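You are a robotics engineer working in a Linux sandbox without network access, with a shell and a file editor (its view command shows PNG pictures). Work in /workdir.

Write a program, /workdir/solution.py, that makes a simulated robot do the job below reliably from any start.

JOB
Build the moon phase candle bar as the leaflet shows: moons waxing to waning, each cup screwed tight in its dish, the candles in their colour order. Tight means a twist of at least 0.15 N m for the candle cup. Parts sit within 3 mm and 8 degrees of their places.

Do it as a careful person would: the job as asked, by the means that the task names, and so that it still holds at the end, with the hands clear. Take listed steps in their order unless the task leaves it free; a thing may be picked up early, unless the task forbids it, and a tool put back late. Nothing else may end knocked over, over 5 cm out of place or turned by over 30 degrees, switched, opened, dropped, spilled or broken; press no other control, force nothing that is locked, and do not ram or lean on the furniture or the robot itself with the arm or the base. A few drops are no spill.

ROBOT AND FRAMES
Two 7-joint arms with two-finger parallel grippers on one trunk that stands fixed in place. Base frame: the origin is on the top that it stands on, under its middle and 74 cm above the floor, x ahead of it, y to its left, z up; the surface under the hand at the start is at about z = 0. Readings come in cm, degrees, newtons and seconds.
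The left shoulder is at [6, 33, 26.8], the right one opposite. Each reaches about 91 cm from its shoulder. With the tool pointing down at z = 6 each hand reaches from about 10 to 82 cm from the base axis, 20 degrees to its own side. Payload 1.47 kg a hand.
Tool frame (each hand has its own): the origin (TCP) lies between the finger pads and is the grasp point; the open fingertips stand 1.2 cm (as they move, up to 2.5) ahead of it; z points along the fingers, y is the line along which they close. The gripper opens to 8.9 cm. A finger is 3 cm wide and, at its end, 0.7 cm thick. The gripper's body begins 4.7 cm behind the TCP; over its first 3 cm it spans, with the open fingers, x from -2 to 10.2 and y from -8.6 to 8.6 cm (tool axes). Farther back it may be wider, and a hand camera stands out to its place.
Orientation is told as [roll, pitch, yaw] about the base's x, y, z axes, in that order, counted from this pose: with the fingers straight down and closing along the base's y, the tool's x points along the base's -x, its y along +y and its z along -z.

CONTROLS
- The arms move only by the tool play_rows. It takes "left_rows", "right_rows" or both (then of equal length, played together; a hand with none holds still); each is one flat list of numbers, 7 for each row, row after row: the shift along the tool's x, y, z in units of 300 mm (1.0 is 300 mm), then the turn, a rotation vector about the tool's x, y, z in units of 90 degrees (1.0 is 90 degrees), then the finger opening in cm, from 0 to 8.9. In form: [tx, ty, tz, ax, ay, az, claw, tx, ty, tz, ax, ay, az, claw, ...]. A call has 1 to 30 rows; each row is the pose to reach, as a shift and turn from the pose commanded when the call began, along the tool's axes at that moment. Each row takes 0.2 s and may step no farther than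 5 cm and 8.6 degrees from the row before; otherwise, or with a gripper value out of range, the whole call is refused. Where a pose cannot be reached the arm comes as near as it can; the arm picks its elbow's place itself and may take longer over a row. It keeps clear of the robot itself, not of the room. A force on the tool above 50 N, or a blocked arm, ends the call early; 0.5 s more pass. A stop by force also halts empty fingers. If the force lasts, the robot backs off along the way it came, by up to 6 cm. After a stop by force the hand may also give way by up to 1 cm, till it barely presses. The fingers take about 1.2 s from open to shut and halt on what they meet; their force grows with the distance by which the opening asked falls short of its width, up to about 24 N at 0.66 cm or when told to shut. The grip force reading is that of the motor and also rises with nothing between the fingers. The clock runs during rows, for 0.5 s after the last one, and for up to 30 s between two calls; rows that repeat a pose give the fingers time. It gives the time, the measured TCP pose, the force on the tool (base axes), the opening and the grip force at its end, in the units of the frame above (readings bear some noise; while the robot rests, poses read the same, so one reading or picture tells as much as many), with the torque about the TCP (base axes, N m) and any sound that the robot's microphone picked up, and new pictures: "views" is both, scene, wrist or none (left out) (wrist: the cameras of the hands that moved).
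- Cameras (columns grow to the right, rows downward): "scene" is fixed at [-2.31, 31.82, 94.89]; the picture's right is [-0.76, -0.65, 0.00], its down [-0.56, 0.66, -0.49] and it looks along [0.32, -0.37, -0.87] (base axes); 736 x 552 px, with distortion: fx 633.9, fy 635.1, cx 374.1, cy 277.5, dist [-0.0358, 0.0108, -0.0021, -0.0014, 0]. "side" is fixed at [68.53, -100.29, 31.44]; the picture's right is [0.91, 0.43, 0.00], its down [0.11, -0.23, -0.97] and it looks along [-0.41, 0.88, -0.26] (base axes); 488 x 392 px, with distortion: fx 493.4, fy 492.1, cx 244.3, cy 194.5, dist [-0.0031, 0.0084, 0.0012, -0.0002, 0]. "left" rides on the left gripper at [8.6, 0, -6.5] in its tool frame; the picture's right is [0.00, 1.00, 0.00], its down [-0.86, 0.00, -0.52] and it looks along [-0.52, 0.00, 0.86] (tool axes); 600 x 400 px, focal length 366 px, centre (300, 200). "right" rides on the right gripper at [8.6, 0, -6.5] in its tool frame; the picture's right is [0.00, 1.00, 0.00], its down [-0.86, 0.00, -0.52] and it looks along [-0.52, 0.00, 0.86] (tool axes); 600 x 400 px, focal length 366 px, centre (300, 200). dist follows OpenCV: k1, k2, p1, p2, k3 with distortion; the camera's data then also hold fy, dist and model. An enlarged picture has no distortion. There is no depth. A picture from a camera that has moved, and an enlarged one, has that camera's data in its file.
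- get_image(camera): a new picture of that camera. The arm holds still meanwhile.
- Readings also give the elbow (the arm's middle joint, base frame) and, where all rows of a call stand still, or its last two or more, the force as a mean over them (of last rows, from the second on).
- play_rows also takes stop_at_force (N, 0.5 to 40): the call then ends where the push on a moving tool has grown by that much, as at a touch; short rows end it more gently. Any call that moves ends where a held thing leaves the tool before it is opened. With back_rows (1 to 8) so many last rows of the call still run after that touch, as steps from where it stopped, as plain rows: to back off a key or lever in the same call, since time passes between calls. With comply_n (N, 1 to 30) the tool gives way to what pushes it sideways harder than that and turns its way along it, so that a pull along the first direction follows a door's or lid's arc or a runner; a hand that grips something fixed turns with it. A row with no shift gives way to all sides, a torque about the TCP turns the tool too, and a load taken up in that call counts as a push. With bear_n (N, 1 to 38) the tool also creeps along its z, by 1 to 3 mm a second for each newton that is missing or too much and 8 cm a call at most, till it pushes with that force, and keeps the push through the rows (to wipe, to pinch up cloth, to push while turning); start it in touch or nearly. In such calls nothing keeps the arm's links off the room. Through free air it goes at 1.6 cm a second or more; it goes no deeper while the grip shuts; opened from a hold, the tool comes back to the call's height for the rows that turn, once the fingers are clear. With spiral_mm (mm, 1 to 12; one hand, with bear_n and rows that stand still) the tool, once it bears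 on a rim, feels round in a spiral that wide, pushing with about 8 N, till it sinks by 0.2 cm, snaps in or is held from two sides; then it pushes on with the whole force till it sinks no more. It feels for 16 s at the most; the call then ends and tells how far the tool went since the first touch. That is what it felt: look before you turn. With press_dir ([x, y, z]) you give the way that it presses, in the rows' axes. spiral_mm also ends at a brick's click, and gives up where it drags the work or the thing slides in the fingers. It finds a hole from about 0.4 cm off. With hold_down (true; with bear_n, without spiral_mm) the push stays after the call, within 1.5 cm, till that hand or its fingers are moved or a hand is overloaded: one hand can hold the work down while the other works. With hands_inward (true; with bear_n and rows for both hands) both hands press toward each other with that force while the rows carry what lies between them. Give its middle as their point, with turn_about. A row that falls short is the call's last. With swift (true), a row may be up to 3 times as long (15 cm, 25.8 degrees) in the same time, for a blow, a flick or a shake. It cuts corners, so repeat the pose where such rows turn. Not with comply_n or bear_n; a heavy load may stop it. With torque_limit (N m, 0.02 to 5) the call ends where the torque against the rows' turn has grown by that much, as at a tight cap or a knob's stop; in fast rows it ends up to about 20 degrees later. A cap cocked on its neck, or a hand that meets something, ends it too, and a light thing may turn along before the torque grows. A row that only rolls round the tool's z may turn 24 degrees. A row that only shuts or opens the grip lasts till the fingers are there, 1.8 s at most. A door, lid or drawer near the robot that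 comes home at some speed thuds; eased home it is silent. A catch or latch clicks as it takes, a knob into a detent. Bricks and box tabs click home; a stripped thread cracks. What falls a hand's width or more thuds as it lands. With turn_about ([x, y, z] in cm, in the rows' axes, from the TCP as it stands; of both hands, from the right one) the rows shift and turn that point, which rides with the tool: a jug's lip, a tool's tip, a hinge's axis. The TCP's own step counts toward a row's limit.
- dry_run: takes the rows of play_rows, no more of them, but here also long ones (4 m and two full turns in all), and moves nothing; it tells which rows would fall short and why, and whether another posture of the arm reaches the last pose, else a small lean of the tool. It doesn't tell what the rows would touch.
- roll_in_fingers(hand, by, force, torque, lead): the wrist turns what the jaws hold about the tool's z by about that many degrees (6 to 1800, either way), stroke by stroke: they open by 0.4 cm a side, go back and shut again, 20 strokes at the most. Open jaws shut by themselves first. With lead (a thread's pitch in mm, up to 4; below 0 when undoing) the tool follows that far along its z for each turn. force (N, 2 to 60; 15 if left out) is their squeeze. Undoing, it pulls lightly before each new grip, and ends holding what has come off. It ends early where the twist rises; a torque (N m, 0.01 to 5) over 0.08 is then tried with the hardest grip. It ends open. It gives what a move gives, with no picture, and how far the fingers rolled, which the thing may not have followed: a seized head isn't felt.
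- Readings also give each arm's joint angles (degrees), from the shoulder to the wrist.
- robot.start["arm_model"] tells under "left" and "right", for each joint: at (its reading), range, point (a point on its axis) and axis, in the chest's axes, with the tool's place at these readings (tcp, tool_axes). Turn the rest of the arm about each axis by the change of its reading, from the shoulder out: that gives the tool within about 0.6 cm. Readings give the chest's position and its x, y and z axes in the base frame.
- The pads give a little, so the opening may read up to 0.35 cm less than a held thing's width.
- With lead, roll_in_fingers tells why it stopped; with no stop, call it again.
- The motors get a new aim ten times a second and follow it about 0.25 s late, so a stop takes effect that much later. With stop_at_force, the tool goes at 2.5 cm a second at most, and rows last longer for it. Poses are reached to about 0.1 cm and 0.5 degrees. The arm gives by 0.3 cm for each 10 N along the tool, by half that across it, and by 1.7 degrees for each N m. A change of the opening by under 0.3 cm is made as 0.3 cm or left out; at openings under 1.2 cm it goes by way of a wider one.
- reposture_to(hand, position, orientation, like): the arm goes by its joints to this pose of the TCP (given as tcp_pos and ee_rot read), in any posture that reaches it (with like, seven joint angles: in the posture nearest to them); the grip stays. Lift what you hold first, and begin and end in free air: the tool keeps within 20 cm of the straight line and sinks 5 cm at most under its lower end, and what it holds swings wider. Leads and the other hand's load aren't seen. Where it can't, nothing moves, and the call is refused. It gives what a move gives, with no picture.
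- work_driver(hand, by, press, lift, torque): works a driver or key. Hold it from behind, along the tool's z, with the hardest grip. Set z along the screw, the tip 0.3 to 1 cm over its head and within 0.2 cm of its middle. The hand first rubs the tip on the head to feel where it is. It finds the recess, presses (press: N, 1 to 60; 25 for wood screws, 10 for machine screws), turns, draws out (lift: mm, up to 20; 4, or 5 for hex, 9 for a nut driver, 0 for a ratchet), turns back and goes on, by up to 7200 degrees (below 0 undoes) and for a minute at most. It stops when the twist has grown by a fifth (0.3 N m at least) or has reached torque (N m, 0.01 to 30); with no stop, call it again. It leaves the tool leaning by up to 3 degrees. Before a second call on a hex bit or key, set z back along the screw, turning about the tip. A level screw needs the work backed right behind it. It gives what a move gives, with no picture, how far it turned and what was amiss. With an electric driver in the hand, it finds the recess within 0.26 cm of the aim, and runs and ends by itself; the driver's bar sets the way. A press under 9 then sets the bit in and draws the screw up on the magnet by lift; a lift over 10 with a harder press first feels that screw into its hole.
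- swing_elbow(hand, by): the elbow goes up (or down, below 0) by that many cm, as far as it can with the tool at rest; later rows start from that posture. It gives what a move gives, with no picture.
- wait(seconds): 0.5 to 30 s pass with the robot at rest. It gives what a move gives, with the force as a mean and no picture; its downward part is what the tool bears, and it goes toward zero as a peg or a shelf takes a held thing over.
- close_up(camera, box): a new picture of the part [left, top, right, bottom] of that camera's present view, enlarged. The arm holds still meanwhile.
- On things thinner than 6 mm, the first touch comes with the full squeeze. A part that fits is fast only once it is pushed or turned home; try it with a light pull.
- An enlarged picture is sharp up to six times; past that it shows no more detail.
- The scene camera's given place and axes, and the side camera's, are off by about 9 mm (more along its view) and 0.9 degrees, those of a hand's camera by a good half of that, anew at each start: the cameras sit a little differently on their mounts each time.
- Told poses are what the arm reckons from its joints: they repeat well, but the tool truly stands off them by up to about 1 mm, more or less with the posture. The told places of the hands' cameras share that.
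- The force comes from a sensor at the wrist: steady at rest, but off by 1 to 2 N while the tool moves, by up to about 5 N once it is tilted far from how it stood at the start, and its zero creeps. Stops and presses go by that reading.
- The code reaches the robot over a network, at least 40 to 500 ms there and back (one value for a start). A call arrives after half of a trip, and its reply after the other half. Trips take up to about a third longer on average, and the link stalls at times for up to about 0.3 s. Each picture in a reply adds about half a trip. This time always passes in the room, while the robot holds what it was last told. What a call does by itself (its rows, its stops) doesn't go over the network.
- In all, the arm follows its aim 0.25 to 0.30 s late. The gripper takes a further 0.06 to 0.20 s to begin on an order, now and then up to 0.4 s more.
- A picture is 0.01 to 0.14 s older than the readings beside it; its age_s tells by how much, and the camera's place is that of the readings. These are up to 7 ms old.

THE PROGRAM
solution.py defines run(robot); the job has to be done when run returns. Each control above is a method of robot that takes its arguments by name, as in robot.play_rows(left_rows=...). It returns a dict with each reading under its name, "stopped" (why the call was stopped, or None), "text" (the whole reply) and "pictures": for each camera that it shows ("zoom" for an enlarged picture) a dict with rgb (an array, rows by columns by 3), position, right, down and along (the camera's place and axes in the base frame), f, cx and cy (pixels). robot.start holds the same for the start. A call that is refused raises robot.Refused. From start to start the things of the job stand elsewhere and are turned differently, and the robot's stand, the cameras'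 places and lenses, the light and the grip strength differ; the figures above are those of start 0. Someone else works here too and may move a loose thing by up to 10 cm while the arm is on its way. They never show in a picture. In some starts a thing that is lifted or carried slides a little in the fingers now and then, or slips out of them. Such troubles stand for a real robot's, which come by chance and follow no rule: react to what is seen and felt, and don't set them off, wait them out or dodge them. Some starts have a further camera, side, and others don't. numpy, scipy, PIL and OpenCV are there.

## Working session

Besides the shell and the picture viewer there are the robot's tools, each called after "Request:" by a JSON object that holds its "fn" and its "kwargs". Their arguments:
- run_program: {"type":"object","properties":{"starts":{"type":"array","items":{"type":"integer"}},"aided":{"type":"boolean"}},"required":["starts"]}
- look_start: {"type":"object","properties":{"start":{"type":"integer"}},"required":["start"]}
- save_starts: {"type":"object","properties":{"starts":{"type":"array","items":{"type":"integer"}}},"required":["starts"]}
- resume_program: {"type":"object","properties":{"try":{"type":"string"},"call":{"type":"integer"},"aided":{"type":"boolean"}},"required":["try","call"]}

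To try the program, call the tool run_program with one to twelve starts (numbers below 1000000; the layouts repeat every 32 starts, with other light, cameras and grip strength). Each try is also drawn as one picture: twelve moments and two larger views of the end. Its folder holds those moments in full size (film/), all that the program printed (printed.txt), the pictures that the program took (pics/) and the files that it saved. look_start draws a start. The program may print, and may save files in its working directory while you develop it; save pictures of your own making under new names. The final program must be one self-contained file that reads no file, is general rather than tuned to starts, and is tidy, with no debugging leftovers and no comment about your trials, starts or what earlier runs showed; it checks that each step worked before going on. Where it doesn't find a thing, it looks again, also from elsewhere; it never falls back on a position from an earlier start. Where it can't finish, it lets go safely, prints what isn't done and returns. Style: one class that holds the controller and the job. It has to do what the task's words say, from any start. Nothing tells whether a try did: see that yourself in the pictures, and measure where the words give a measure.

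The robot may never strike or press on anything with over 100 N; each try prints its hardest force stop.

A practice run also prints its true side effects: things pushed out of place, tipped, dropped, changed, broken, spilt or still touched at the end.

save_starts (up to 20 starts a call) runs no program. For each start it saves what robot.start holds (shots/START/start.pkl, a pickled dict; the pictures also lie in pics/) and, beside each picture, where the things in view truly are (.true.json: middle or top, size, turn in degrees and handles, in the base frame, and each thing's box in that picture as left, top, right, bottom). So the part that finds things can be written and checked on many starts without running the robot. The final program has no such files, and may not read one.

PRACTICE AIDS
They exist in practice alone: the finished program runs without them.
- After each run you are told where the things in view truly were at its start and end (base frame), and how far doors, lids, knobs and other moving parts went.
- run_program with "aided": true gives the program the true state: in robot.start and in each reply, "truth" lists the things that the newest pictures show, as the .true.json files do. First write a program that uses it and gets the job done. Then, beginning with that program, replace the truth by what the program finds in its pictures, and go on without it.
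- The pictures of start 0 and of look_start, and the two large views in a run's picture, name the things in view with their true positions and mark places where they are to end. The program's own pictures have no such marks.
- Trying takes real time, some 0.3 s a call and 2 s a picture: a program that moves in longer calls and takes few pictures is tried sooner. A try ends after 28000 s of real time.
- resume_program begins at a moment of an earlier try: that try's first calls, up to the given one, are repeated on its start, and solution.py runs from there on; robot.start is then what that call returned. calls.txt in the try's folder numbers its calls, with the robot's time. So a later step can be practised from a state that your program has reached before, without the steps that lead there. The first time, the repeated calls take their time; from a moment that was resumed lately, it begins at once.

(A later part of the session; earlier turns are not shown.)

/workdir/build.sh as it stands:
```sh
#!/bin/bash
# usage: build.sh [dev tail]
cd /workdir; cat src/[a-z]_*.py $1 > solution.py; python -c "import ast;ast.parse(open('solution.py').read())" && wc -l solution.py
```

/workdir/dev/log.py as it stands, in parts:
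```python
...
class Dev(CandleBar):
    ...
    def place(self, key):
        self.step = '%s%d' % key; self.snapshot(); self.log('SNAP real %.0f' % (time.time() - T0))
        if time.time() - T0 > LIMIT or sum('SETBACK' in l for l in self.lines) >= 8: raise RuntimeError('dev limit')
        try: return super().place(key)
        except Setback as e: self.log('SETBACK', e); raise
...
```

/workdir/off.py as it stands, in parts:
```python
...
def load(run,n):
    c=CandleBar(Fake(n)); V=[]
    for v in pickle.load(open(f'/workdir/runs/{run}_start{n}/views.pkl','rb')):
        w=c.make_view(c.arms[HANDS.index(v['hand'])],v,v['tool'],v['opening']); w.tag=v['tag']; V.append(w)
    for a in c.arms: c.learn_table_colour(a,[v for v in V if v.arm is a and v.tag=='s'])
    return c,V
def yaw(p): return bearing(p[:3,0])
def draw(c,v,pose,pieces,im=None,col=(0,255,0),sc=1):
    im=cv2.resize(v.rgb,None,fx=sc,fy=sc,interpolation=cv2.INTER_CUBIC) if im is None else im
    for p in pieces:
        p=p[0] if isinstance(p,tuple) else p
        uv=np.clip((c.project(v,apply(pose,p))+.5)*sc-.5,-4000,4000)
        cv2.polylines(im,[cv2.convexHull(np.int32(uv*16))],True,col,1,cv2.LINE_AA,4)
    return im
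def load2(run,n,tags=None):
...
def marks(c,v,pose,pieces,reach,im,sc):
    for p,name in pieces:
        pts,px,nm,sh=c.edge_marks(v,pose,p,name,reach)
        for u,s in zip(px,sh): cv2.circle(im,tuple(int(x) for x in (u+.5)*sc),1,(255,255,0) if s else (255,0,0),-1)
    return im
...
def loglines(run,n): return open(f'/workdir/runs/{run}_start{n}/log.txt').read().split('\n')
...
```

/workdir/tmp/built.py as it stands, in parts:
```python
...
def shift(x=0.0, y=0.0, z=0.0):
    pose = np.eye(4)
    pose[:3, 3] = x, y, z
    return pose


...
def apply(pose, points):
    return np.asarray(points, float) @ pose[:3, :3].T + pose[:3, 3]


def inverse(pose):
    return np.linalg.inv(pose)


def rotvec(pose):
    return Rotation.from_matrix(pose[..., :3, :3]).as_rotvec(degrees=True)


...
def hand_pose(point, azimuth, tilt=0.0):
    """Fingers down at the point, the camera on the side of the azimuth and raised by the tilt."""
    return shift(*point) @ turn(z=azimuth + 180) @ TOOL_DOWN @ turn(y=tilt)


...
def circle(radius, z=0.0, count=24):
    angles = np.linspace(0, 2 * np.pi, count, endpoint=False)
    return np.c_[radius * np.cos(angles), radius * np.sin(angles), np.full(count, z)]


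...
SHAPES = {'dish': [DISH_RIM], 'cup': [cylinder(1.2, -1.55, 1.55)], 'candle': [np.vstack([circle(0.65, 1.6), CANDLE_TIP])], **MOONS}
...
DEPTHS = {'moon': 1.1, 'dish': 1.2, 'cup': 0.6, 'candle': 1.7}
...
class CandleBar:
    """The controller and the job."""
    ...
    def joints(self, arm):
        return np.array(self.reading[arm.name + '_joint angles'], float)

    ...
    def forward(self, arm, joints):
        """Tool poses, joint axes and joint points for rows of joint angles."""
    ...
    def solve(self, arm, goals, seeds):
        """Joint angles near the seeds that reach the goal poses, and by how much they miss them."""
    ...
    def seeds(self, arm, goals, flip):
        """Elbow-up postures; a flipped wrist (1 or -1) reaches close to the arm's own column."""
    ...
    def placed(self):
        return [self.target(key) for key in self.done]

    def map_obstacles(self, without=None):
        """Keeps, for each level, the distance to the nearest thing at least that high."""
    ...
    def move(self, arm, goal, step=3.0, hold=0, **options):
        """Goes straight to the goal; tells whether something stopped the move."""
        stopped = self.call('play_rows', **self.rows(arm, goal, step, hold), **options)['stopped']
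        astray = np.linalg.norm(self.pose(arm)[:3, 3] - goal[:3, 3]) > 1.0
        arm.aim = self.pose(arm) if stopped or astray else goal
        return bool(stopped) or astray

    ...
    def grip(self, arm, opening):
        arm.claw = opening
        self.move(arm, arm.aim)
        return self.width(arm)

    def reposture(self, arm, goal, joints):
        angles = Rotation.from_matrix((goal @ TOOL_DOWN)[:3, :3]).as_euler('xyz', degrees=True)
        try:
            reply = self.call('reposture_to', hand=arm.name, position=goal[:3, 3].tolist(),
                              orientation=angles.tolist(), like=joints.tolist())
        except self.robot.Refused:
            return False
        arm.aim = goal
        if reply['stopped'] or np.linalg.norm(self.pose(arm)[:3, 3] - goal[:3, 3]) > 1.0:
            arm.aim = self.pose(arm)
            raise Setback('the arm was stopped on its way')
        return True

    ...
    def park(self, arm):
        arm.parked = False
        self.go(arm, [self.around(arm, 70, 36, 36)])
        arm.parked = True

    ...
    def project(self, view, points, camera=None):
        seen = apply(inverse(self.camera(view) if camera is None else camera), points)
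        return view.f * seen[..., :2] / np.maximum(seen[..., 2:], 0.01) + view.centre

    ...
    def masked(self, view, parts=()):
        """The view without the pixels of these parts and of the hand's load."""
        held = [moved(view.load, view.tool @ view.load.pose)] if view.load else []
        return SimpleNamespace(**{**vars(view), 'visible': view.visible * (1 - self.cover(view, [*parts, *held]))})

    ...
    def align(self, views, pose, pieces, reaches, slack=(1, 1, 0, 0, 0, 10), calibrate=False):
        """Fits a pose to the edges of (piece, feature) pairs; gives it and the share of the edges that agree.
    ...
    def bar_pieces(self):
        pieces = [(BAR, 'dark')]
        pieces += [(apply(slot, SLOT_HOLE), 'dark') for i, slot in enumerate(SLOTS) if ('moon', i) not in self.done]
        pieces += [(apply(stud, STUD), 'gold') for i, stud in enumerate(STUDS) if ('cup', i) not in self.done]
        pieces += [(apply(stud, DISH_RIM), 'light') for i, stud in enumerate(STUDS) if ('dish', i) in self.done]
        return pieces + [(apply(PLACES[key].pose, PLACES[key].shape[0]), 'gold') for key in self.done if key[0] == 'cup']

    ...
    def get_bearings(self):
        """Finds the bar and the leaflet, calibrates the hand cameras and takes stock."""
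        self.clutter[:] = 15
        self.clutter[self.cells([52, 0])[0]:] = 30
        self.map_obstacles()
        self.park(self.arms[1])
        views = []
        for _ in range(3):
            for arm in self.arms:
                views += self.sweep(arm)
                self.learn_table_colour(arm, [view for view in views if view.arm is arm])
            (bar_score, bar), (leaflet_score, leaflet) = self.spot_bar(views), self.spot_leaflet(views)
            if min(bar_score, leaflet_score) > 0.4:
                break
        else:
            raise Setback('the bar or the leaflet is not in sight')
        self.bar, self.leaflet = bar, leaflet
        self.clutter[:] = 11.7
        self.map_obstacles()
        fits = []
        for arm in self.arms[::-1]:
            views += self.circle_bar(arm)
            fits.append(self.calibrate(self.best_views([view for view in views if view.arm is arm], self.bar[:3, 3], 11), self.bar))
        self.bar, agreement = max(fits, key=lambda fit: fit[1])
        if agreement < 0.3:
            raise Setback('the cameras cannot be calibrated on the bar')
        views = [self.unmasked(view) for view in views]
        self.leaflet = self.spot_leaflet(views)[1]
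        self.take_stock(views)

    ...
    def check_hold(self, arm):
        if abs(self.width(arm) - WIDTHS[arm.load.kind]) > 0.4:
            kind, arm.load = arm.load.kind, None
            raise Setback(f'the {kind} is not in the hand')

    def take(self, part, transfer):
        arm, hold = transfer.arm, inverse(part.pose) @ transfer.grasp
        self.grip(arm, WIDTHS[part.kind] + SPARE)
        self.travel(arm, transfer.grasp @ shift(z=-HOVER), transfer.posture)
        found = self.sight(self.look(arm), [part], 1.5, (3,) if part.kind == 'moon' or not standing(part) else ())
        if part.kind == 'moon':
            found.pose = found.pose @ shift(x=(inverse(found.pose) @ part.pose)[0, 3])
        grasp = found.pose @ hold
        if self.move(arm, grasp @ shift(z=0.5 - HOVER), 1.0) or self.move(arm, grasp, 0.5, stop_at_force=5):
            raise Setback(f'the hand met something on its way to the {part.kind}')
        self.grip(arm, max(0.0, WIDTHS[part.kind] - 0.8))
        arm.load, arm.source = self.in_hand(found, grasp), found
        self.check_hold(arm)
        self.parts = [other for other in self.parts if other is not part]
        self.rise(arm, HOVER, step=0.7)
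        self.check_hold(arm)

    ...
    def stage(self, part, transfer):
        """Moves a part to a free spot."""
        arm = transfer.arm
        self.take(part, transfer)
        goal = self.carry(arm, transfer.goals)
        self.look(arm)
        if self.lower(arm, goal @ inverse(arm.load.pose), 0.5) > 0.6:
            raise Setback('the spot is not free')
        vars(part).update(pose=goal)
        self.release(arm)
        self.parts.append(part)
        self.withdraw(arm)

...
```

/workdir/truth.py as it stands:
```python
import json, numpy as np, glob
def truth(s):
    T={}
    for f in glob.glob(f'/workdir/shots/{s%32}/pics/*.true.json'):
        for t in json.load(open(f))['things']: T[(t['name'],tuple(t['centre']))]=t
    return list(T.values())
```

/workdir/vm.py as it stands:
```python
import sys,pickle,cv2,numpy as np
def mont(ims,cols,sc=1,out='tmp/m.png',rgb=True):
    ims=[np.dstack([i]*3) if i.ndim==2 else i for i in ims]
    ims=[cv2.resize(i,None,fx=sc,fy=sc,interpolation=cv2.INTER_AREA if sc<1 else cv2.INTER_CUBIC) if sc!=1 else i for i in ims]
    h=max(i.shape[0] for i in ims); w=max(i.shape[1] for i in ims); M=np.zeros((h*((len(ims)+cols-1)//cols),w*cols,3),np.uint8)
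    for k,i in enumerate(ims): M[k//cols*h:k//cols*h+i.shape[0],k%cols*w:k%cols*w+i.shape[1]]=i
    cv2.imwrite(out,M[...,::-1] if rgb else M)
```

```bash
cd /workdir && cat > tmp/b.py <<'EOF'
exec(open('/workdir/off.py').read())
for n in range(12):
    L=loglines('025',n); last={}
    for i,l in enumerate(L):
        if ' take ' in l:
            q=eval(l.split(' q ')[1])
            if q[5]<0:
                j=i+1; out=[]
                while j<len(L) and ' sight' not in L[j] and 'SETBACK' not in L[j]: out.append(L[j].split()[0]+L[j].split()[3][:3]); j+=1
                print(n,l.split()[0],l.split()[2],l.split()[4],q,out,L[j].split()[0],L[j].split()[3])
print(pickle.load(open('shots/0/start.pkl','rb'))['arm_model']['left']['range'])
EOF
python tmp/b.py; for s in 0 1 2 3 4 5 6 7 8 9 10 11; do grep -n "REFUSED" runs/025_start$s/log.txt | wc -l; done | xargs
```

```text
1 631 cup2 left [95, -58, -54, 172, 150, -44, -47] [] 632 SETBACK
2 348 dish1 right [44, -29, -39, 164, 153, -43, 89] ['349via'] 353 sight
2 392 dish1 right [42, -29, -37, 164, 154, -43, -2] [] 396 sight
2 427 dish1 right [44, -29, -39, 164, 153, -43, -1] [] 431 sight
3 319 dish1 left [163, -64, -51, 173, 122, -50, 26] ['321via'] 324 sight
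3 361 dish1 right [27, -30, -27, 166, 161, -42, 78] ['362via'] 365 sight
3 395 dish1 right [27, -30, -27, 166, 161, -42, -12] [] 399 sight
3 403 dish2 left [163, -63, -51, 172, 122, -50, 26] ['405via'] 408 sight
3 445 dish2 left [162, -62, -50, 172, 124, -48, 26] ['447via'] 450 sight
4 530 cup2 left [35, -7, 4, 160, -138, -39, 44] [] 533 sight
5 199 dish0 left [77, -29, -29, 166, 159, -42, 81] [] 203 sight
5 232 dish0 left [77, -29, -29, 166, 159, -42, 81] [] 236 sight
5 265 dish0 left [77, -29, -29, 165, 159, -42, 81] [] 269 sight
6 206 dish0 left [120, -29, -30, 165, 159, -42, 79] [] 210 sight
6 248 dish0 left [120, -29, -30, 165, 159, -42, 79] [] 252 sight
6 290 dish0 left [120, -29, -30, 165, 159, -42, 79] [] 294 sight
6 327 dish2 right [-121, -1, 1, 151, -160, -46, 30] ['328via'] 331 sight
8 346 dish0 left [61, -30, -39, 164, 153, -43, -29] [] 349 sight
9 199 dish0 left [54, -30, -26, 167, 161, -42, -120] [] 203 sight
9 247 dish0 left [54, -30, -27, 166, 161, -42, -121] [] 251 sight
9 289 dish0 left [55, -30, -27, 166, 161, -42, 76] [] 293 sight
9 583 cup3 right [-107, 4, 48, 151, 167, -51, -6] [] 586 sight
10 233 dish2 right [22, -72, -77, 158, 129, -79, -94] ['234via'] 238 sight
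10 269 dish2 right [22, -72, -77, 158, 129, -79, -94] [] 273 sight
10 402 cup0 left [33, 35, -22, 173, -20, -83, 4] ['403via'] 406 sight
[[-175.0, 175.0], [-116.0, 118.0], [-175.0, 175.0], [-3.0, 181.0], [-175.0, 175.0], [-95.0, 178.0], [-175.0, 175.0]]
0 10 10 6 17 0 18 0 5 7 8 6
```

```bash
cd /workdir && cat > tmp/b.py <<'EOF'
exec(open('/workdir/off.py').read())
ims=[]
for n,step in ((0,'moon4'),(7,'moon3'),(8,'moon6'),(8,'dish0'),(9,'cup1'),(1,'moon6')):
    c,V=load2('025',n,('fit',))
    v=[v for v in V if v.step==step and v.load and (v.found is None or n==1)][0]
    c.bar=v.bar; c.done=v.done
    w=c.masked(v,[p for p in c.placed() if p.kind in('moon','candle')])
    b,ag=c.align([w],c.bar,c.bar_pieces(),(8,4,2)); d=inverse(c.bar)@b
    t=[t for t in v.truth if 'bar' in t['name']]
    print(n,step,ag,d[:2,3],yaw(d),apply(c.bar,[0,-.2,0]),yaw(c.bar),t and t[0]['centre'])
    im=draw(c,v,c.bar,c.bar_pieces()[1:]); im=marks(c,w,c.bar,c.bar_pieces(),8,im,1); im[w.visible==0]//=2; ims.append(im)
mont(ims,3,1)
EOF
python tmp/b.py; grep -h "bar d\|lower\|sank" runs/025_start0/log.txt | head -20 | cut -c1-170
```

```text
0 moon4 0.1925925925925926 [ 0.01 -0.49] 1.4220991500780336 [ 26.5  -11.46   0.  ] -88.70026085529327 [25.5, -11.5, 1.7]
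7 moon3 0.24271844660194175 [-0.09 -0.29] -0.17142530918177354 [ 27.5 -12.5   0. ] -92.59122256947438 [27.0, -12.4, 1.7]
8 moon6 0.1956521739130435 [ 0.2  -0.05] -0.5548845705178098 [27.11 -2.46  0.  ] -90.9010776870851 [26.8, -3.3, 1.7]
8 dish0 0.024390243902439025 [-0.01  0.37] 2.733757951903941 [27.11 -2.46  0.  ] -90.9010776870851 [26.8, -3.3, 1.7]
9 cup1 0.22739018087855298 [-0.41 -0.23] -0.7359246180442911 [27.06 -6.06  0.  ] -90.1931152713511 [26.7, -5.4, 1.7]
1 moon6 0.3333333333333333 [-0.01  0.42] -0.19428455664633548 [27.04 15.22  0.  ] -87.02636403958896 [27.6, 14.2, 1.7]
72 t127 moon0 bar d [-0.05, -0.24] -0.68
74 t132 moon0 lower 0.87 F [0.2, 0.2, 0.4]
76 t136 moon0 stopped play_rows stopped in row 3 (left hand): it sank and bears again, or is held from [29.52, 5.11, 6.47] F [0.7, -0.3, 1.6] w 0.8
91 t162 moon1 bar d [0.03, 0.1] 0.04
93 t169 moon1 lower -0.01 F [1.2, -1.0, 0.8]
110 t195 moon2 bar d [-0.04, 0.13] -0.13
112 t201 moon2 lower 0.83 F [-0.1, 0.2, 0.1]
114 t205 moon2 stopped play_rows stopped in row 3 (left hand): it sank and bears again, or is held from [29.94, -6.12, 6.5] F [0.1, 0.3, 1.3] w 0.8
130 t230 moon3 bar d [0.03, 0.03] 0.13
132 t236 moon3 lower 0.77 F [1.1, 0.0, -0.3]
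158 t299 moon4 lower 0.01 F [0.3, 0.2, 0.7]
207 t382 moon4 lower -0.03 F [0.3, 0.0, 0.5]
256 t464 moon4 lower 0.88 F [0.5, 0.0, 0.1]
279 t522 moon5 lower 0.04 F [0.5, -0.1, 0.8]
326 t600 moon5 lower 0.86 F [0.2, -0.2, 0.9]
328 t604 moon5 stopped play_rows stopped in row 3 (right hand): it sank and bears again, or is held fro [39.04, -45.94, 6.25] F [0.0, -0.1, 0.9] w 0.8
375 t681 moon5 lower 0.87 F [0.1, 0.1, 0.4]
396 t739 moon6 lower 0.9 F [-0.1, 0.1, 0.7]
398 t743 moon6 stopped play_rows stopped in row 3 (right hand): it sank and bears again, or is held fro [38.93, -33.84, 6.28] F [-0.2, 0.2, 1.3] w 0.8
443 t825 moon6 lower 0.01 F [0.2, 0.0, 0.7]
```

View /workdir/tmp/m.png

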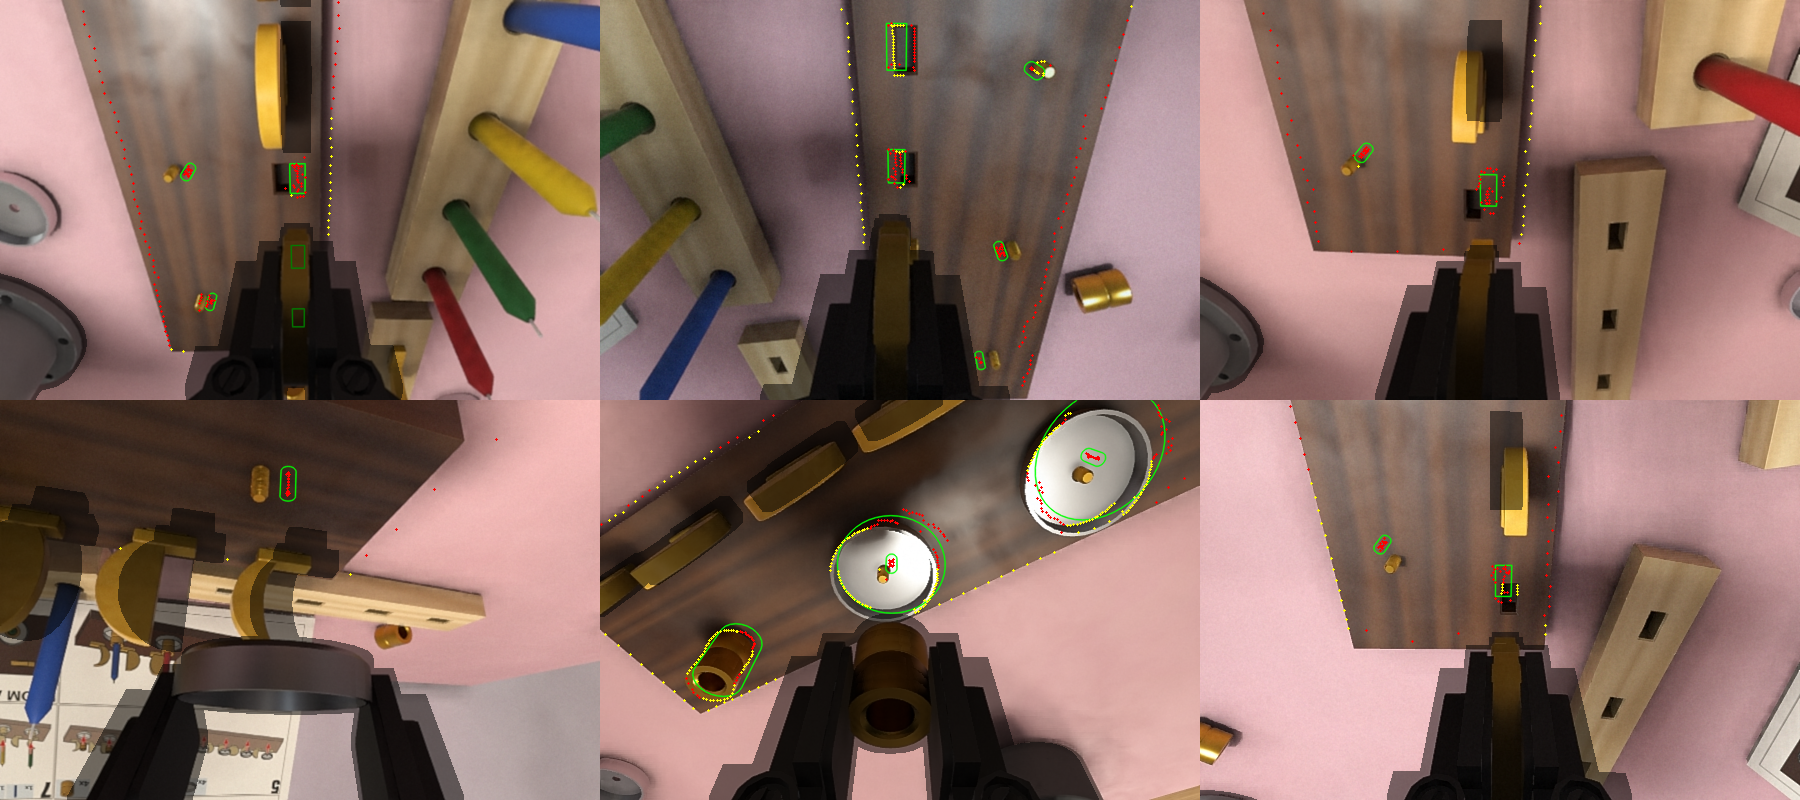

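```bash
cd /workdir && cat > tmp/b.py <<'EOF'
exec(open('/workdir/off.py').read())
rows=[]
for n in range(12):
    L=loglines('025',n); D=pickle.load(open(f'/workdir/runs/025_start{n}/views.pkl','rb'))
    W=[v for v in D['views'] if v['tag']=='fit']
    def bar(v):
        t=[t for t in v['truth'] or [] if 'bar' in t['name']]; return np.array(t[0]['centre'][:2]) if t else np.full(2,np.nan)
    for a,b in zip(W,W[1:]):
        if a['load'] and a.get('found') is not None and a['step']==b['step'] and b['n']-a['n']<16:
            ll=[l for l in L if l and a['n']<int(l.split()[0])<=b['n']]
            lo=[l for l in ll if ' lower ' in l]
            if not lo: continue
            h=float(lo[0].split()[4]); sp=[l for l in ll if 'stopped' in l and 'force on the tool' not in l and 'roll' not in l]
            dt=int(ll[-1].split()[1][1:])-int(lo[0].split()[1][1:])
            rows.append((a['step'][:-1],h,np.linalg.norm(bar(a)-bar(b)),n,a['step'],a['n'],sp[0].split('hand): ')[1][:22] if sp else '-','again' if b['load'] else ''))
for k in ('moon','dish','cup','candle'):
    R=sorted(r for r in rows if r[0]==k)
    ok=[r for r in R if r[1]<DEPTHS[k]/2]
    print(k,'direct',len(ok),'h',np.array([r[1] for r in ok]),'max move',max([r[2] for r in ok]+[0]))
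    print('  ',' | '.join('%.2f m%.1f %d:%s@%d %s %s'%(r[1],r[2],r[3],r[4],r[5],r[6][:7],r[7]) for r in R if r not in ok))
EOF
python tmp/b.py
```

```text
moon direct 19 h [-0.06 -0.04 -0.03 -0.03 -0.02 -0.02 -0.01 -0.01 -0.01 -0.    0.    0.01  0.02  0.03  0.03  0.06  0.18  0.47  0.51] max move 0.10000000000000142
   0.77 m1.0 0:moon3@130 -  | 0.81 m0.0 11:moon2@208 it sank  | 0.81 m0.2 4:moon6@189 it sank  | 0.81 m0.7 3:moon1@97 -  | 0.82 m0.1 9:moon4@156 it sank  | 0.82 m1.1 1:moon5@172 -  | 0.83 m0.0 0:moon2@110 it sank  | 0.83 m0.0 7:moon4@251 it sank  | 0.83 m0.1 4:moon5@170 it sank  | 0.84 m0.0 5:moon3@134 it sank  | 0.84 m0.1 3:moon5@177 it sank  | 0.84 m0.8 3:moon6@199 -  | 0.85 m0.0 4:moon0@72 it sank  | 0.85 m0.0 4:moon4@151 it sank  | 0.85 m0.0 9:moon1@94 it sank  | 0.85 m0.0 11:moon6@292 it sank  | 0.86 m0.0 7:moon0@74 it sank  | 0.86 m0.1 10:moon5@175 it sank  | 0.87 m0.0 0:moon0@72 it sank  | 0.87 m0.0 6:moon0@72 it sank  | 0.88 m0.0 5:moon2@113 it sank  | 0.88 m0.0 9:moon3@133 it sank  | 0.88 m0.0 11:moon4@250 it sank  | 0.88 m0.7 7:moon2@113 -  | 0.89 m0.0 2:moon3@231 it sank  | 0.89 m0.0 2:moon6@322 it sank  | 0.89 m0.0 4:moon2@113 it sank  | 0.89 m0.0 5:moon5@173 it sank  | 0.89 m0.0 10:moon4@155 it sank  | 0.89 m0.6 1:moon6@254 -  | 0.90 m0.0 5:moon1@92 it sank  | 0.91 m0.0 6:moon4@155 it sank  | 0.91 m0.0 6:moon6@199 it sank  | 0.91 m0.0 7:moon5@271 it sank  | 0.91 m0.0 11:moon3@228 it sank  | 0.91 m0.1 9:moon0@74 it sank  | 0.91 m0.6 2:moon4@283 -  | 0.91 m1.0 8:moon5@178 -  | 0.92 m0.0 3:moon0@77 it sank  | 0.92 m0.1 10:moon1@92 it sank  | 0.93 m0.0 3:moon2@120 it sank  | 0.93 m0.0 5:moon0@72 it sank  | 0.93 m0.0 5:moon6@192 it sank  | 0.94 m0.0 1:moon1@92 it sank  | 0.94 m0.0 4:moon1@92 it sank  | 0.94 m0.0 10:moon3@133 it sank  | 0.95 m0.0 6:moon2@111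 it sank  | 0.97 m0.0 10:moon0@72 it sank  | 0.99 m0.0 6:moon3@131 it sank  | 1.10 m0.0 1:moon3@133 it sank  | 1.11 m0.0 1:moon6@191 - again | 1.12 m0.0 8:moon4@156 it sank  | 1.13 m0.0 1:moon6@198 - again | 1.14 m0.0 2:moon2@211 it sank  | 1.15 m0.0 10:moon2@113 it sank  | 1.17 m0.0 1:moon0@72 it sank  | 1.24 m0.8 2:moon5@302 -  | 1.26 m0.0 11:moon5@273 it sank  | 1.32 m0.0 1:moon2@113 it sank  | 1.41 m0.0 8:moon0@76 it sank 
dish direct 15 h [-0.09 -0.05 -0.03 -0.03 -0.02 -0.01 -0.01  0.02  0.02  0.02  0.02  0.03  0.03  0.06  0.16] max move 0.0
   0.99 m0.2 4:dish3@259 it sank  | 1.04 m0.0 9:dish1@308 it sank  | 1.06 m0.0 1:dish3@326 it sank  | 1.07 m0.0 8:dish1@411 it sank  | 1.08 m0.2 6:dish1@320 it sank  | 1.08 m0.2 10:dish3@341 it sank  | 1.08 m0.8 5:dish1@318 -  | 1.09 m0.4 4:dish1@225 it sank  | 1.10 m0.0 5:dish3@356 it sank  | 1.11 m0.0 10:dish2@322 it sank  | 1.11 m0.4 9:dish3@344 -  | 1.13 m0.6 1:dish1@292 -  | 1.15 m0.1 2:dish0@341 it sank  | 1.19 m0.0 5:dish2@337 it sank 
cup direct 2 h [0.02 0.03] max move 0.1999999999999993
   0.40 m0.8 8:cup0@512 -  | 0.42 m0.5 10:cup0@432 -  | 0.48 m0.2 9:cup2@571 it sank  | 0.50 m0.1 4:cup3@679 it sank  | 0.51 m0.3 9:cup1@498 it sank  | 0.61 m0.3 9:cup0@416 it sank 
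candle direct 3 h [-0.29 -0.26  0.02] max move 0.0
   
```

```bash
cd /workdir && cat > tmp/b.py <<'EOF'
exec(open('/workdir/off.py').read())
for n in range(12):
    D=pickle.load(open(f'/workdir/runs/025_start{n}/views.pkl','rb')); out=[]; cnt=0
    for v in D['views']:
        if not v['load'] or v['load'][0]=='cup' or not v['truth']: continue
        k,s,P=v['load']; P=v['tool']@P
        ctr=apply(P,{'moon':[0.55*(s!='full'),0,2.1],'dish':[0,0,.6],'candle':[0,0,5.0]}[k])
        T=[t for t in v['truth'] if k in t['name'] and 'bar' not in t['name']]
        if not T: out.append(f"{v['step']}@{v['n']} unseen"); continue
        t=min(T,key=lambda t:np.linalg.norm(ctr-t['centre'])); d=np.array(t['centre'])-ctr; cnt+=1
        dl=v['tool'][:3,:3].T@d
        if abs(d).max()>.24 or t['tilt']>2: out.append(f"{v['step']}@{v['n']}{v['tag'][0]} {dl.round(1)} t{t['tilt']}")
    print(n,cnt,'; '.join(out))
EOF
python tmp/b.py
```

```text
0 24 moon4@198t [ 0.3 -0.1 -0. ] t0
1 26 moon0@72f [ 0.1 -0.1  0.3] t2; moon2@113f [-0.1  0.1  0.4] t0
2 21 moon2@211f [-0.1 -0.1  0.4] t0; moon5@302f [-0.  -0.   0.3] t3
3 20 
4 28 
5 20 
6 24 
7 26 
8 28 moon0@73t [ 0.  -0.1  0.3] t4; moon0@76f [ 0.1 -0.   0.3] t4; moon6@197f [ 0.1 -0.   0.4] t3; dish0@306t [ 0.3 -0.  -0.1] t0; dish0@311f [ 0.4  0.2 -0.3] t1; dish0@391f [ 0.4  0.2 -0.2] t4
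9 22 
10 23 moon2@113f [-0.  -0.   0.3] t0
11 16 moon5@273f [0.1 0.  0.2] t2; dish0@342t [2.3 0.3 6.2] t9
```

```bash
cd /workdir && cat > tmp/b.py <<'EOF'
exec(open('/workdir/off.py').read())
for n in range(12):
    L=loglines('025',n); seen=set()
    for i,l in enumerate(L):
        if 'SETBACK' in l and any(k in l for k in ('met some','not in the hand','spot is not','tighten','was stopped','in sight')):
            key=(l.split()[2],l[-12:])
            if key in seen: continue
            seen.add(key)
            j=i
            while ' take ' not in L[j] and 'SNAP real' not in L[j] and 'stock' not in L[j]: j-=1
            print(n,' / '.join(re.sub(r'play_rows stopped in|the force on the tool changed by as much|None |cost \S+ ','',x if k==0 else x.split(' ',3)[3])[:120] for k,x in enumerate(L[j:i+1]) if 'SNAP' not in x and 'vias' not in x))
EOF
python tmp/b.py
```

```text
1 378 t812 cup0 take left cup tilt 0.0 q [-20, 25, 0, 107, 0, 48, -20] / sight cup [58.1, 52.0, 1.2] d [0.1, -0.0] score 0.78 / stopped  row 10 (left hand): the held thing left the tool; the comma [58.06, 52.01, 8.66] F [0.2, 0.7, -0.6] w 1.6 / SETBACK the cup is not in the hand
1 525 t1124 cup1 take left cup tilt 0.0 q [-8, 9, 0, 127, 0, 44, 7] / sight cup [52.13, 39.83, 1.55] d [-0.08, 0.09] score 0.42 / SETBACK the cup is not in the hand
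2 sight moon half [39.57, 9.29, 2.0] d [-0.0, -0.02] score 0.91 / sight moon crescent [40.03, 14.86, 2.0] d [-0.02, -0.12] score 0.89 / SETBACK no moon for this place is in sight
2 392 t791 dish1 take right dish tilt 0.0 q [42, -29, -37, 164, 154, -43, -2] / sight dish [20.39, -35.67, 0.0] d [0.12, -0.02] score 0.85 / stopped  row 7 (right hand): the held thing left the tool; the comma [20.42, -35.71, 7.05] F [0.3, 0.5, 0.4] w 4.37 / SETBACK the dish is not in the hand
2 462 t940 dish3 take left dish tilt 0.0 q [60, 11, 0, 127, 0, 42, -15] / sight dish [29.78, -7.72, 0.0] d [0.03, -0.07] score 0.87 / SETBACK the dish is not in the hand
3 361 t664 dish1 take right dish tilt 0.0 q [27, -30, -27, 166, 161, -42, 78] / sight dish [18.44, -36.03, 0.0] d [-0.04, -0.16] score 0.81 / SETBACK the hand met something on its way to the dish
5 199 t313 dish0 take left dish tilt 0.0 q [77, -29, -29, 166, 159, -42, 81] / sight dish [16.97, 25.57, 0.0] d [-0.01, -0.03] score 0.92 / SETBACK the hand met something on its way to the dish
5 273 t430 dish1 take left dish tilt 0.0 q [85, 4, 0, 136, 0, 40, 40] / sight dish [9.91, -9.69, 0.0] d [-0.02, -0.07] score 0.85 / stopped  row 10 (left hand): the held thing left the tool; the comma [9.88, -9.69, 9.56] F [0.1, -0.1, 0.1] w 4.08 / SETBACK the dish is not in the hand
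5 367 t594 cup0 take left cup tilt -35.0 q [3, 34, 1, 94, 7, 87, 10] / sight cup [45.9, 26.35, 1.2] d [0.65, 0.05] score 0.5 / held w 2.41 / stopped  row 4 (left hand):  [54.22, 28.04, 3.7] F [0.1, 0.1, 0.4] w 2.41 / lower 0.61 F [0.1, 0.1, 0.4] / SETBACK the spot is not free
6 534 t985 cup1 take left cup tilt 0.0 q [27, 17, 0, 116, 0, 47, -3] / sight cup [52.23, 9.83, 1.55] d [0.23, -0.17] score 0.68 / held w 2.34 / bar d [-0.21, 0.04] 0.24 / lower -0.3 F [0.3, -0.5, -0.6] / ['fingers rolled: 1080.0', 'strokes: 7'] [20.4, -14.59, 6.28] / ['fingers rolled: 900.0', 'strokes: 6'] [20.52, -14.55, 6.37] / SETBACK the cup does not tighten
7 362 t622 cup0 take left cup tilt -20.0 q [81, -32, -2, 167, 16, 60, 40] / sight cup [2.57, 12.86, 1.55] d [0.41, -0.46] score 0.61 / SETBACK the cup is not in the hand
7 444 t762 cup1 take left cup tilt 0.0 q [71, -7, 0, 147, 0, 41, 71] / sight cup [18.07, -2.59, 1.55] d [0.13, -0.24] score 0.65 / stopped  row 3 (left hand): the held thing left the tool; the comman [18.11, -2.57, 5.7] F [-0.2, -0.1, -0.5] w 1.12 / SETBACK the cup is not in the hand
8 346 t644 dish0 take left dish tilt 0.0 q [61, -30, -39, 164, 153, -43, -29] / sight dish [20.71, 31.6, 0.0] d [-0.01, 0.02] score 0.86 / SETBACK the hand met something on its way to the dish
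8 522 t1050 cup1 take left cup tilt 0.0 q [71, -20, 0, 158, 0, 41, 56] / sight cup [16.6, 3.63, 1.55] d [0.29, -0.08] score 0.6 / stopped  row 13 (left hand): the force on the tool changed by as muc [16.63, 3.6, 4.46] F [0.3, -0.5, -1.7] w 3.47 / SETBACK the hand met something on its way to the cup
9 289 t455 dish0 take left dish tilt 0.0 q [55, -30, -27, 166, 161, -42, 76] / sight dish [18.36, 29.85, 0.0] d [-0.05, 0.05] score 0.88 / SETBACK the hand met something on its way to the dish
9 351 t587 cup0 take left cup tilt 0.0 q [-13, -21, 0, 159, 0, 42, 2] / sight cup [35.82, 39.82, 1.55] d [0.03, 0.2] score 0.51 / stopped  row 13 (left hand): the force on the tool changed by as muc [35.83, 39.85, 4.61] F [0.0, -1.3, 0.2] w 3.47 / SETBACK the hand met something on its way to the cup
9 508 t1002 cup2 take right cup tilt 0.0 q [-23, -32, 0, 167, 0, 45, 7] / sight cup [30.13, -43.27, 1.55] d [-0.13, 0.01] score 0.53 / stopped  row 13 (right hand): the force on the tool changed by as mu [30.16, -43.34, 4.45] F [-0.1, 0.2, 0.3] w 3.47 / SETBACK the hand met something on its way to the cup
10 233 t470 dish2 take right dish tilt -20.0 q [22, -72, -77, 158, 129, -79, -94] / sight dish [8.8, -44.16, 0.0] d [0.11, 0.05] score 0.82 / stopped  row 6 (right hand): the held thing left the tool; the comma [8.81, -44.05, 6.48] F [0.1, 0.3, 0.1] w 4.35 / SETBACK the dish is not in the hand
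10 352 t711 cup0 take right cup tilt -45.0 q [66, 16, -7, 131, -72, 43, -48] / sight cup [46.45, 1.5, 1.2] d [0.0, 0.02] score 0.74 / SETBACK the cup is not in the hand
10 442 t983 cup1 take left cup tilt 0.0 q [81, 9, 0, 127, 0, 44, 21] / sight cup [13.46, -14.31, 1.55] d [0.17, -1.26] score 0.48 / SETBACK the cup is not in the hand
10 475 t1033 cup1 take left cup tilt 0.0 q [81, 10, 0, 126, 0, 44, 51] / sight cup [13.51, -14.44, 1.55] d [0.41, -0.69] score 0.55 / stopped  row 13 (left hand): the force on the tool changed by as muc [13.46, -14.43, 4.63] F [0.5, 0.0, 0.8] w 3.49 / SETBACK the hand met something on its way to the cup
11 299 t509 dish0 take left dish tilt -20.0 q [-113, -88, 68, 164, 61, 113, -24] / sight dish [20.32, 39.09, 0.0] d [-0.04, -0.08] score 0.86 / SETBACK the dish is not in the hand
11 333 t558 dish0 take left dish tilt -20.0 q [27, -87, -70, 163, -56, 108, 44] / sight dish [14.78, 43.97, -0.0] d [-0.09, 0.09] score 0.87 / held w 5.04 / stopped reposture_to stopped (left hand): the held thing left the tool; the commanded pose  [14.69, 43.9, 9.9] F [-0.2,  / SETBACK the arm was stopped on its way
```

```bash
cd /workdir && cat > tmp/b.py <<'EOF'
exec(open('/workdir/off.py').read())
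ims=[]
for n in (1,4,5,6,7,8,9,10):
    c,V=load2('025',n,('take','peer'))
    k=0
    for v in V:
        if v.found and v.found[0]=='cup' and k<8:
            k+=1
            P=v.found[2]; u=c.project(v,P[:3,3]); im=draw(c,v,P,SHAPES['cup'],sc=1.5)
            e=c.project(v,apply(P,[0,0,1.55]))*1.5; cv2.circle(im,(int(e[0]),int(e[1])),2,(0,0,255),-1)
            im=cv2.getRectSubPix(im,(170,170),tuple(float(x) for x in u*1.5))
            cv2.putText(im,f'{n} {v.step} {v.n}{v.tag[0]} {"S" if P[2,2]>.7 else "L"}',(2,12),0,.45,(255,255,255),1); ims.append(im)
mont(ims,10,1)
EOF
python tmp/b.py
```

```text
(no output)
```

View /workdir/tmp/m.png

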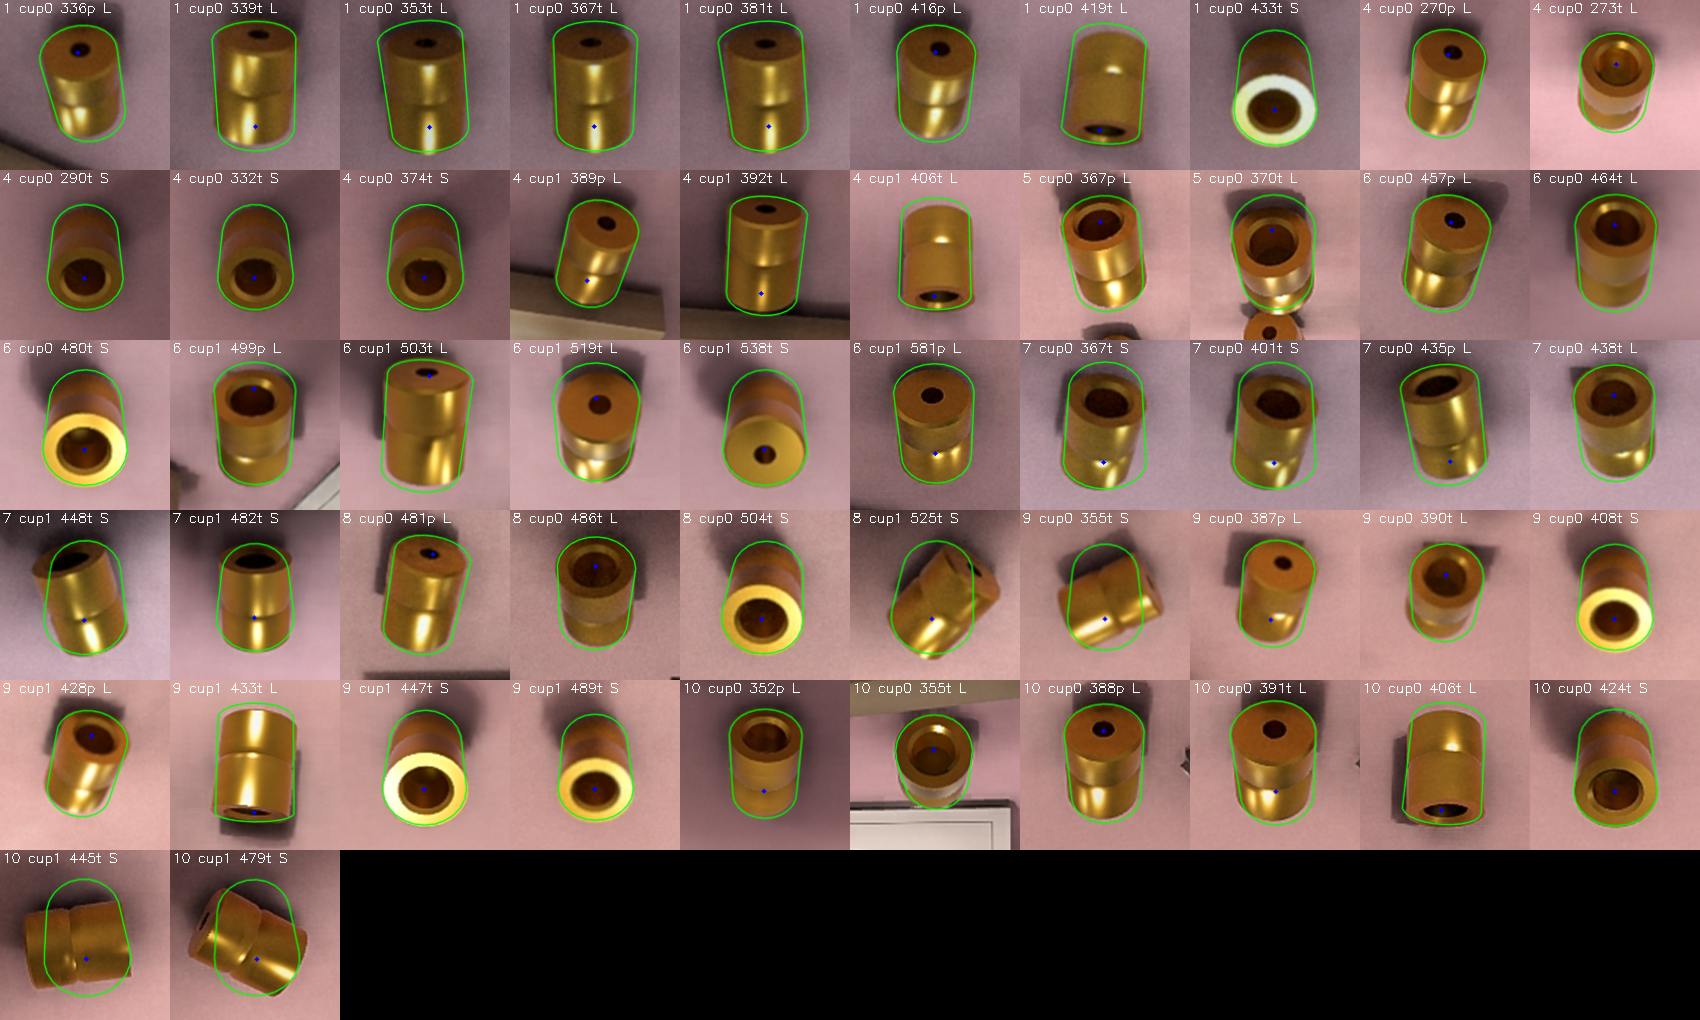

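```bash
cd /workdir && cat > dev/t5.py <<'EOF'

import re
np.set_printoptions(precision=0, suppress=True, linewidth=200)
def run(robot):
    c = CandleBar(robot); L, R = c.arms
    c.clutter[:] = 8; c.map_obstacles(); c.park(R); c.grip(L, 6.3)
    def dry(*goals):
        rows = []
        for G in goals:
            w = inverse(L.aim) @ G; rows += [*w[:3, 3] / 30, *rotvec(w) / 90, L.claw]
        return robot.dry_run(left_rows=[float(x) for x in rows])['text']
    def at(G, flip, q0=None):
        q, m = c.solve(L, G[None], c.seeds(L, G[None], flip) if q0 is None else np.array([q0], float)); return c.reposture(L, G, q[0])
    shown = set()
    def short(t):
        k = re.sub(r'[-\d.]+', '', t)[:200]
        if k not in shown: shown.add(k); print('TEXT', t[:420].replace('\n', '|'))
        m = re.search(r'row (\d+)', t); return m.group(1) if m else 'ok'
    for az in (0, 60, 100, 140):
        at(hand_pose([6, 63, 10], 90 + az), 0)
        print('normal az', az, 'r=24..12 z=10', short(dry(*[hand_pose([6, 33 + r, 10], 90 + az) for r in range(24, 11, -1)])),
              [(r, short(dry(*[hand_pose([6, 33 + r, z], 90 + az) for z in (10, 8, 6, 4, 2.3)]))) for r in (19, 17, 15, 13)])
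    for q0, p, az in (([77, -29, -29, 166, 159, -42, 81], [17, 25.6], None), ([61, -30, -39, 164, 153, -43, -29], [20.7, 31.6], None)):
        G = c.forward(L, np.array([q0], float))[0][0]; ok = at(G, 1, q0)
        print('flip', ok, c.joints(L), short(dry(*[G @ shift(z=z) for z in range(1, 8)])))
        c.move(L, G @ shift(z=5), 1.0); print(c.joints(L), c.reading['text'][-300:].replace('\n', '|'))
EOF
./build.sh dev/t5.py; grep -h "rolled" runs/025_start*/log.txt | cut -c1-100; grep -h "roll_in" runs/025_start*/log.txt | cut -d' ' -f4-14 | sort | uniq -c
```

```text
1227 solution.py
438 t956 cup0 ['fingers rolled: 1010.0', 'strokes: 7'] [23.42, -10.14, 6.44]
439 t979 cup0 ['fingers rolled: 84.0', 'strokes: 3'] [23.34, -10.08, 6.43]
627 t1351 cup2 ['fingers rolled: 980.0', 'strokes: 6'] [23.7, 20.53, 6.5]
628 t1374 cup2 ['fingers rolled: 85.0', 'strokes: 3'] [23.58, 20.47, 6.47]
685 t1557 cup3 ['fingers rolled: 1060.0', 'strokes: 7'] [23.6, 10.51, 6.4]
686 t1578 cup3 ['fingers rolled: 20.0', 'strokes: 2'] [23.62, 10.51, 6.38]
492 t890 cup0 ['fingers rolled: 990.0', 'strokes: 7'] [20.19, -4.84, 6.51]
493 t914 cup0 ['fingers rolled: 104.0', 'strokes: 3'] [20.17, -4.73, 6.48]
550 t1074 cup1 ['fingers rolled: 1080.0', 'strokes: 7'] [20.4, -14.59, 6.28]
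551 t1136 cup1 ['fingers rolled: 900.0', 'strokes: 6'] [20.52, -14.55, 6.37]
518 t1026 cup0 ['fingers rolled: 1060.0', 'strokes: 7'] [24.42, 12.51, 6.39]
519 t1046 cup0 ['fingers rolled: 10.0', 'strokes: 2'] [24.42, 12.59, 6.49]
422 t764 cup0 ['fingers rolled: 1060.0', 'strokes: 7'] [24.71, 9.47, 6.45]
423 t783 cup0 ['fingers rolled: 1.0', 'strokes: 2'] [24.71, 9.46, 6.45]
504 t976 cup1 ['fingers rolled: 1020.0', 'strokes: 7'] [24.62, -0.19, 6.48]
505 t999 cup1 ['fingers rolled: 55.0', 'strokes: 2'] [24.65, -0.22, 6.44]
577 t1181 cup2 ['fingers rolled: 1020.0', 'strokes: 7'] [24.14, -10.08, 6.41]
578 t1204 cup2 ['fingers rolled: 85.0', 'strokes: 3'] [24.15, -10.08, 6.38]
      8 stopped roll_in_fingers the twist at the wrist rose to the torque
```

Request:
{"fn": "run_program", "kwargs": {"starts": [0]}}

```text
start 0: the program ran to its end; ended at 32 s after 32 calls; force stops 0; side effects: none; picture: runs/026_start0/film.png
truly, at the start (base frame, cm): candle bar middle [26.5, -11.5, 1.7], turned -88.0 degrees; crescent moon middle [39.4, 4.6, 4.1], turned -85.0 degrees; half moon middle [38.5, -46.5, 4.1], turned 90.0 degrees; gibbous moon middle [38.5, 15.8, 4.1], turned -85.0 degrees; full moon middle [38.9, 10.7, 4.1], turned -85.0 degrees; gibbous moon middle [38.5, -40.6, 4.1], turned -90.0 degrees; half moon middle [39.8, 0.1, 4.1], turned 95.0 degrees; crescent moon middle [38.5, -33.6, 4.1], turned -90.0 degrees; drip dish middle [38.8, 28.7, 0.6], turned -113.0 degrees; drip dish middle [11.7, -20.6, 0.6], turned -16.0 degrees; drip dish middle [46.4, -43.7, 0.6], turned 52.0 degrees; drip dish middle [32.5, -60.0, 0.6], turned 168.0 degrees; chime candle middle [39.8, -18.8, 5.6], turned -92.0 degrees; chime candle middle [40.0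, -13.6, 5.6], turned -92.0 degrees; chime candle middle [39.5, -24.0, 5.6], turned -92.0 degrees; chime candle middle [40.2, -8.4, 5.6], turned -92.0 degrees
truly, at the end (base frame, cm): candle bar middle [26.5, -11.5, 1.7], turned -88.0 degrees; crescent moon middle [39.4, 4.6, 4.1], turned -85.0 degrees; half moon middle [38.5, -46.5, 4.1], turned 90.0 degrees; gibbous moon middle [38.5, 15.8, 4.1], turned -85.0 degrees; full moon middle [38.9, 10.7, 4.1], turned -85.0 degrees; gibbous moon middle [38.5, -40.6, 4.1], turned -90.0 degrees; half moon middle [39.8, 0.1, 4.1], turned 95.0 degrees; crescent moon middle [38.5, -33.6, 4.1], turned -90.0 degrees; drip dish middle [38.8, 28.7, 0.6], turned -113.0 degrees; drip dish middle [11.7, -20.6, 0.6], turned -16.0 degrees; drip dish middle [46.4, -43.7, 0.6], turned 52.0 degrees; drip dish middle [32.5, -60.0, 0.6], turned 168.0 degrees; chime candle middle [39.8, -18.8, 5.6], turned -92.0 degrees; chime candle middle [40.0, -13.6, 5.6], turned -92.0 degrees; chime candle middle [39.5, -24.0, 5.6], turned -92.0 degrees; chime candle middle [40.2, -8.4, 5.6], turned -92.0 degrees
ches the last pose from here; it does with the tool turned by [-13.0, 8.0, 0.0] degrees about the base axes)
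normal az 60 r=24..12 z=10 12 [(19, 'ok'), (17, '5'), (15, '2'), (13, '1')]
TEXT left hand would fall short: row 11, 12, 13 (row 11: the arm would meet the robot's body; short by 0.4 cm and 0.0 degrees; no clear posture reaches the last pose from here; it does with the tool turned by [-30.0, -5.0, 0.0] degrees about the base axes)
TEXT left hand would fall short: row 1, 2, 3, 4, 5 (row 1: the arm would meet the robot's body; short by 1.5 cm and 0.0 degrees; no clear posture reaches the last pose from here; it does with the tool turned by [-15.0, -3.0, 0.0] degrees about the base axes)
normal az 100 r=24..12 z=10 11 [(19, 'ok'), (17, '5'), (15, '2'), (13, '1')]
TEXT left hand would fall short: row 10, 11, 12, 13 (row 10: joint 4, 7 at its end (1 is at the shoulder); short by 1.0 cm and 0.0 degrees; no clear posture reaches the last pose from here; it does with the tool turned by [-10.0, -11.0, 0.0] degrees about the base axes)
TEXT left hand would fall short: row 4, 5 (row 4: the arm would meet the robot's body; short by 0.8 cm and 0.0 degrees; another posture of the arm reaches the last pose)
TEXT left hand would fall short: row 3, 4, 5 (row 3: joint 4, 7 at its end (1 is at the shoulder); short by 2.0 cm and 0.0 degrees; another posture of the arm reaches the last pose)
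normal az 140 r=24..12 z=10 10 [(19, '4'), (17, '3'), (15, '1'), (13, '1')]
TEXT left hand would fall short: row 6, 7 (row 6: the arm would meet the robot's body; short by 0.5 cm and 0.0 degrees; no clear posture reaches the last pose from here; it does with the tool turned by [-4.0, 15.0, 0.0] degrees about the base axes)
flip True [ 79. -30. -30. 166. 158. -42.  83.] 6
[ 81. -17. -35. 168. 158. -27.  81.] t_grip_width: 8.87|right_gripper_force: 0.0|right_joint angles: [-69.0, -22.6, -0.9, 117.4, -0.1, 85.1, 0.1]|right_elbow: [3.6, -27.1, 55.9]|left joints allow a turn about the tool's z of: [10.0, 0.0]|chest position: [-0.0, 0.02, 26.79]|chest axes: [[1.0, 0.0, 0.0], [0.0, 1.0, 0.0], [0.0, 0.0, 1.0]]
flip True [ 61. -30. -38. 164. 153. -43. -29.] 6
[ 65. -18. -46. 166. 152. -29. -30.] _grip_width: 8.87|right_gripper_force: 0.0|right_joint angles: [-69.0, -22.6, -0.9, 117.4, -0.1, 85.1, 0.1]|right_elbow: [3.6, -27.1, 55.9]|left joints allow a turn about the tool's z of: [0.0, -30.0]|chest position: [-0.0, 0.02, 26.79]|chest axes: [[1.0, 0.0, 0.0], [0.0, 1.0, 0.0], [0.0, 0.0, 1.0]]
```

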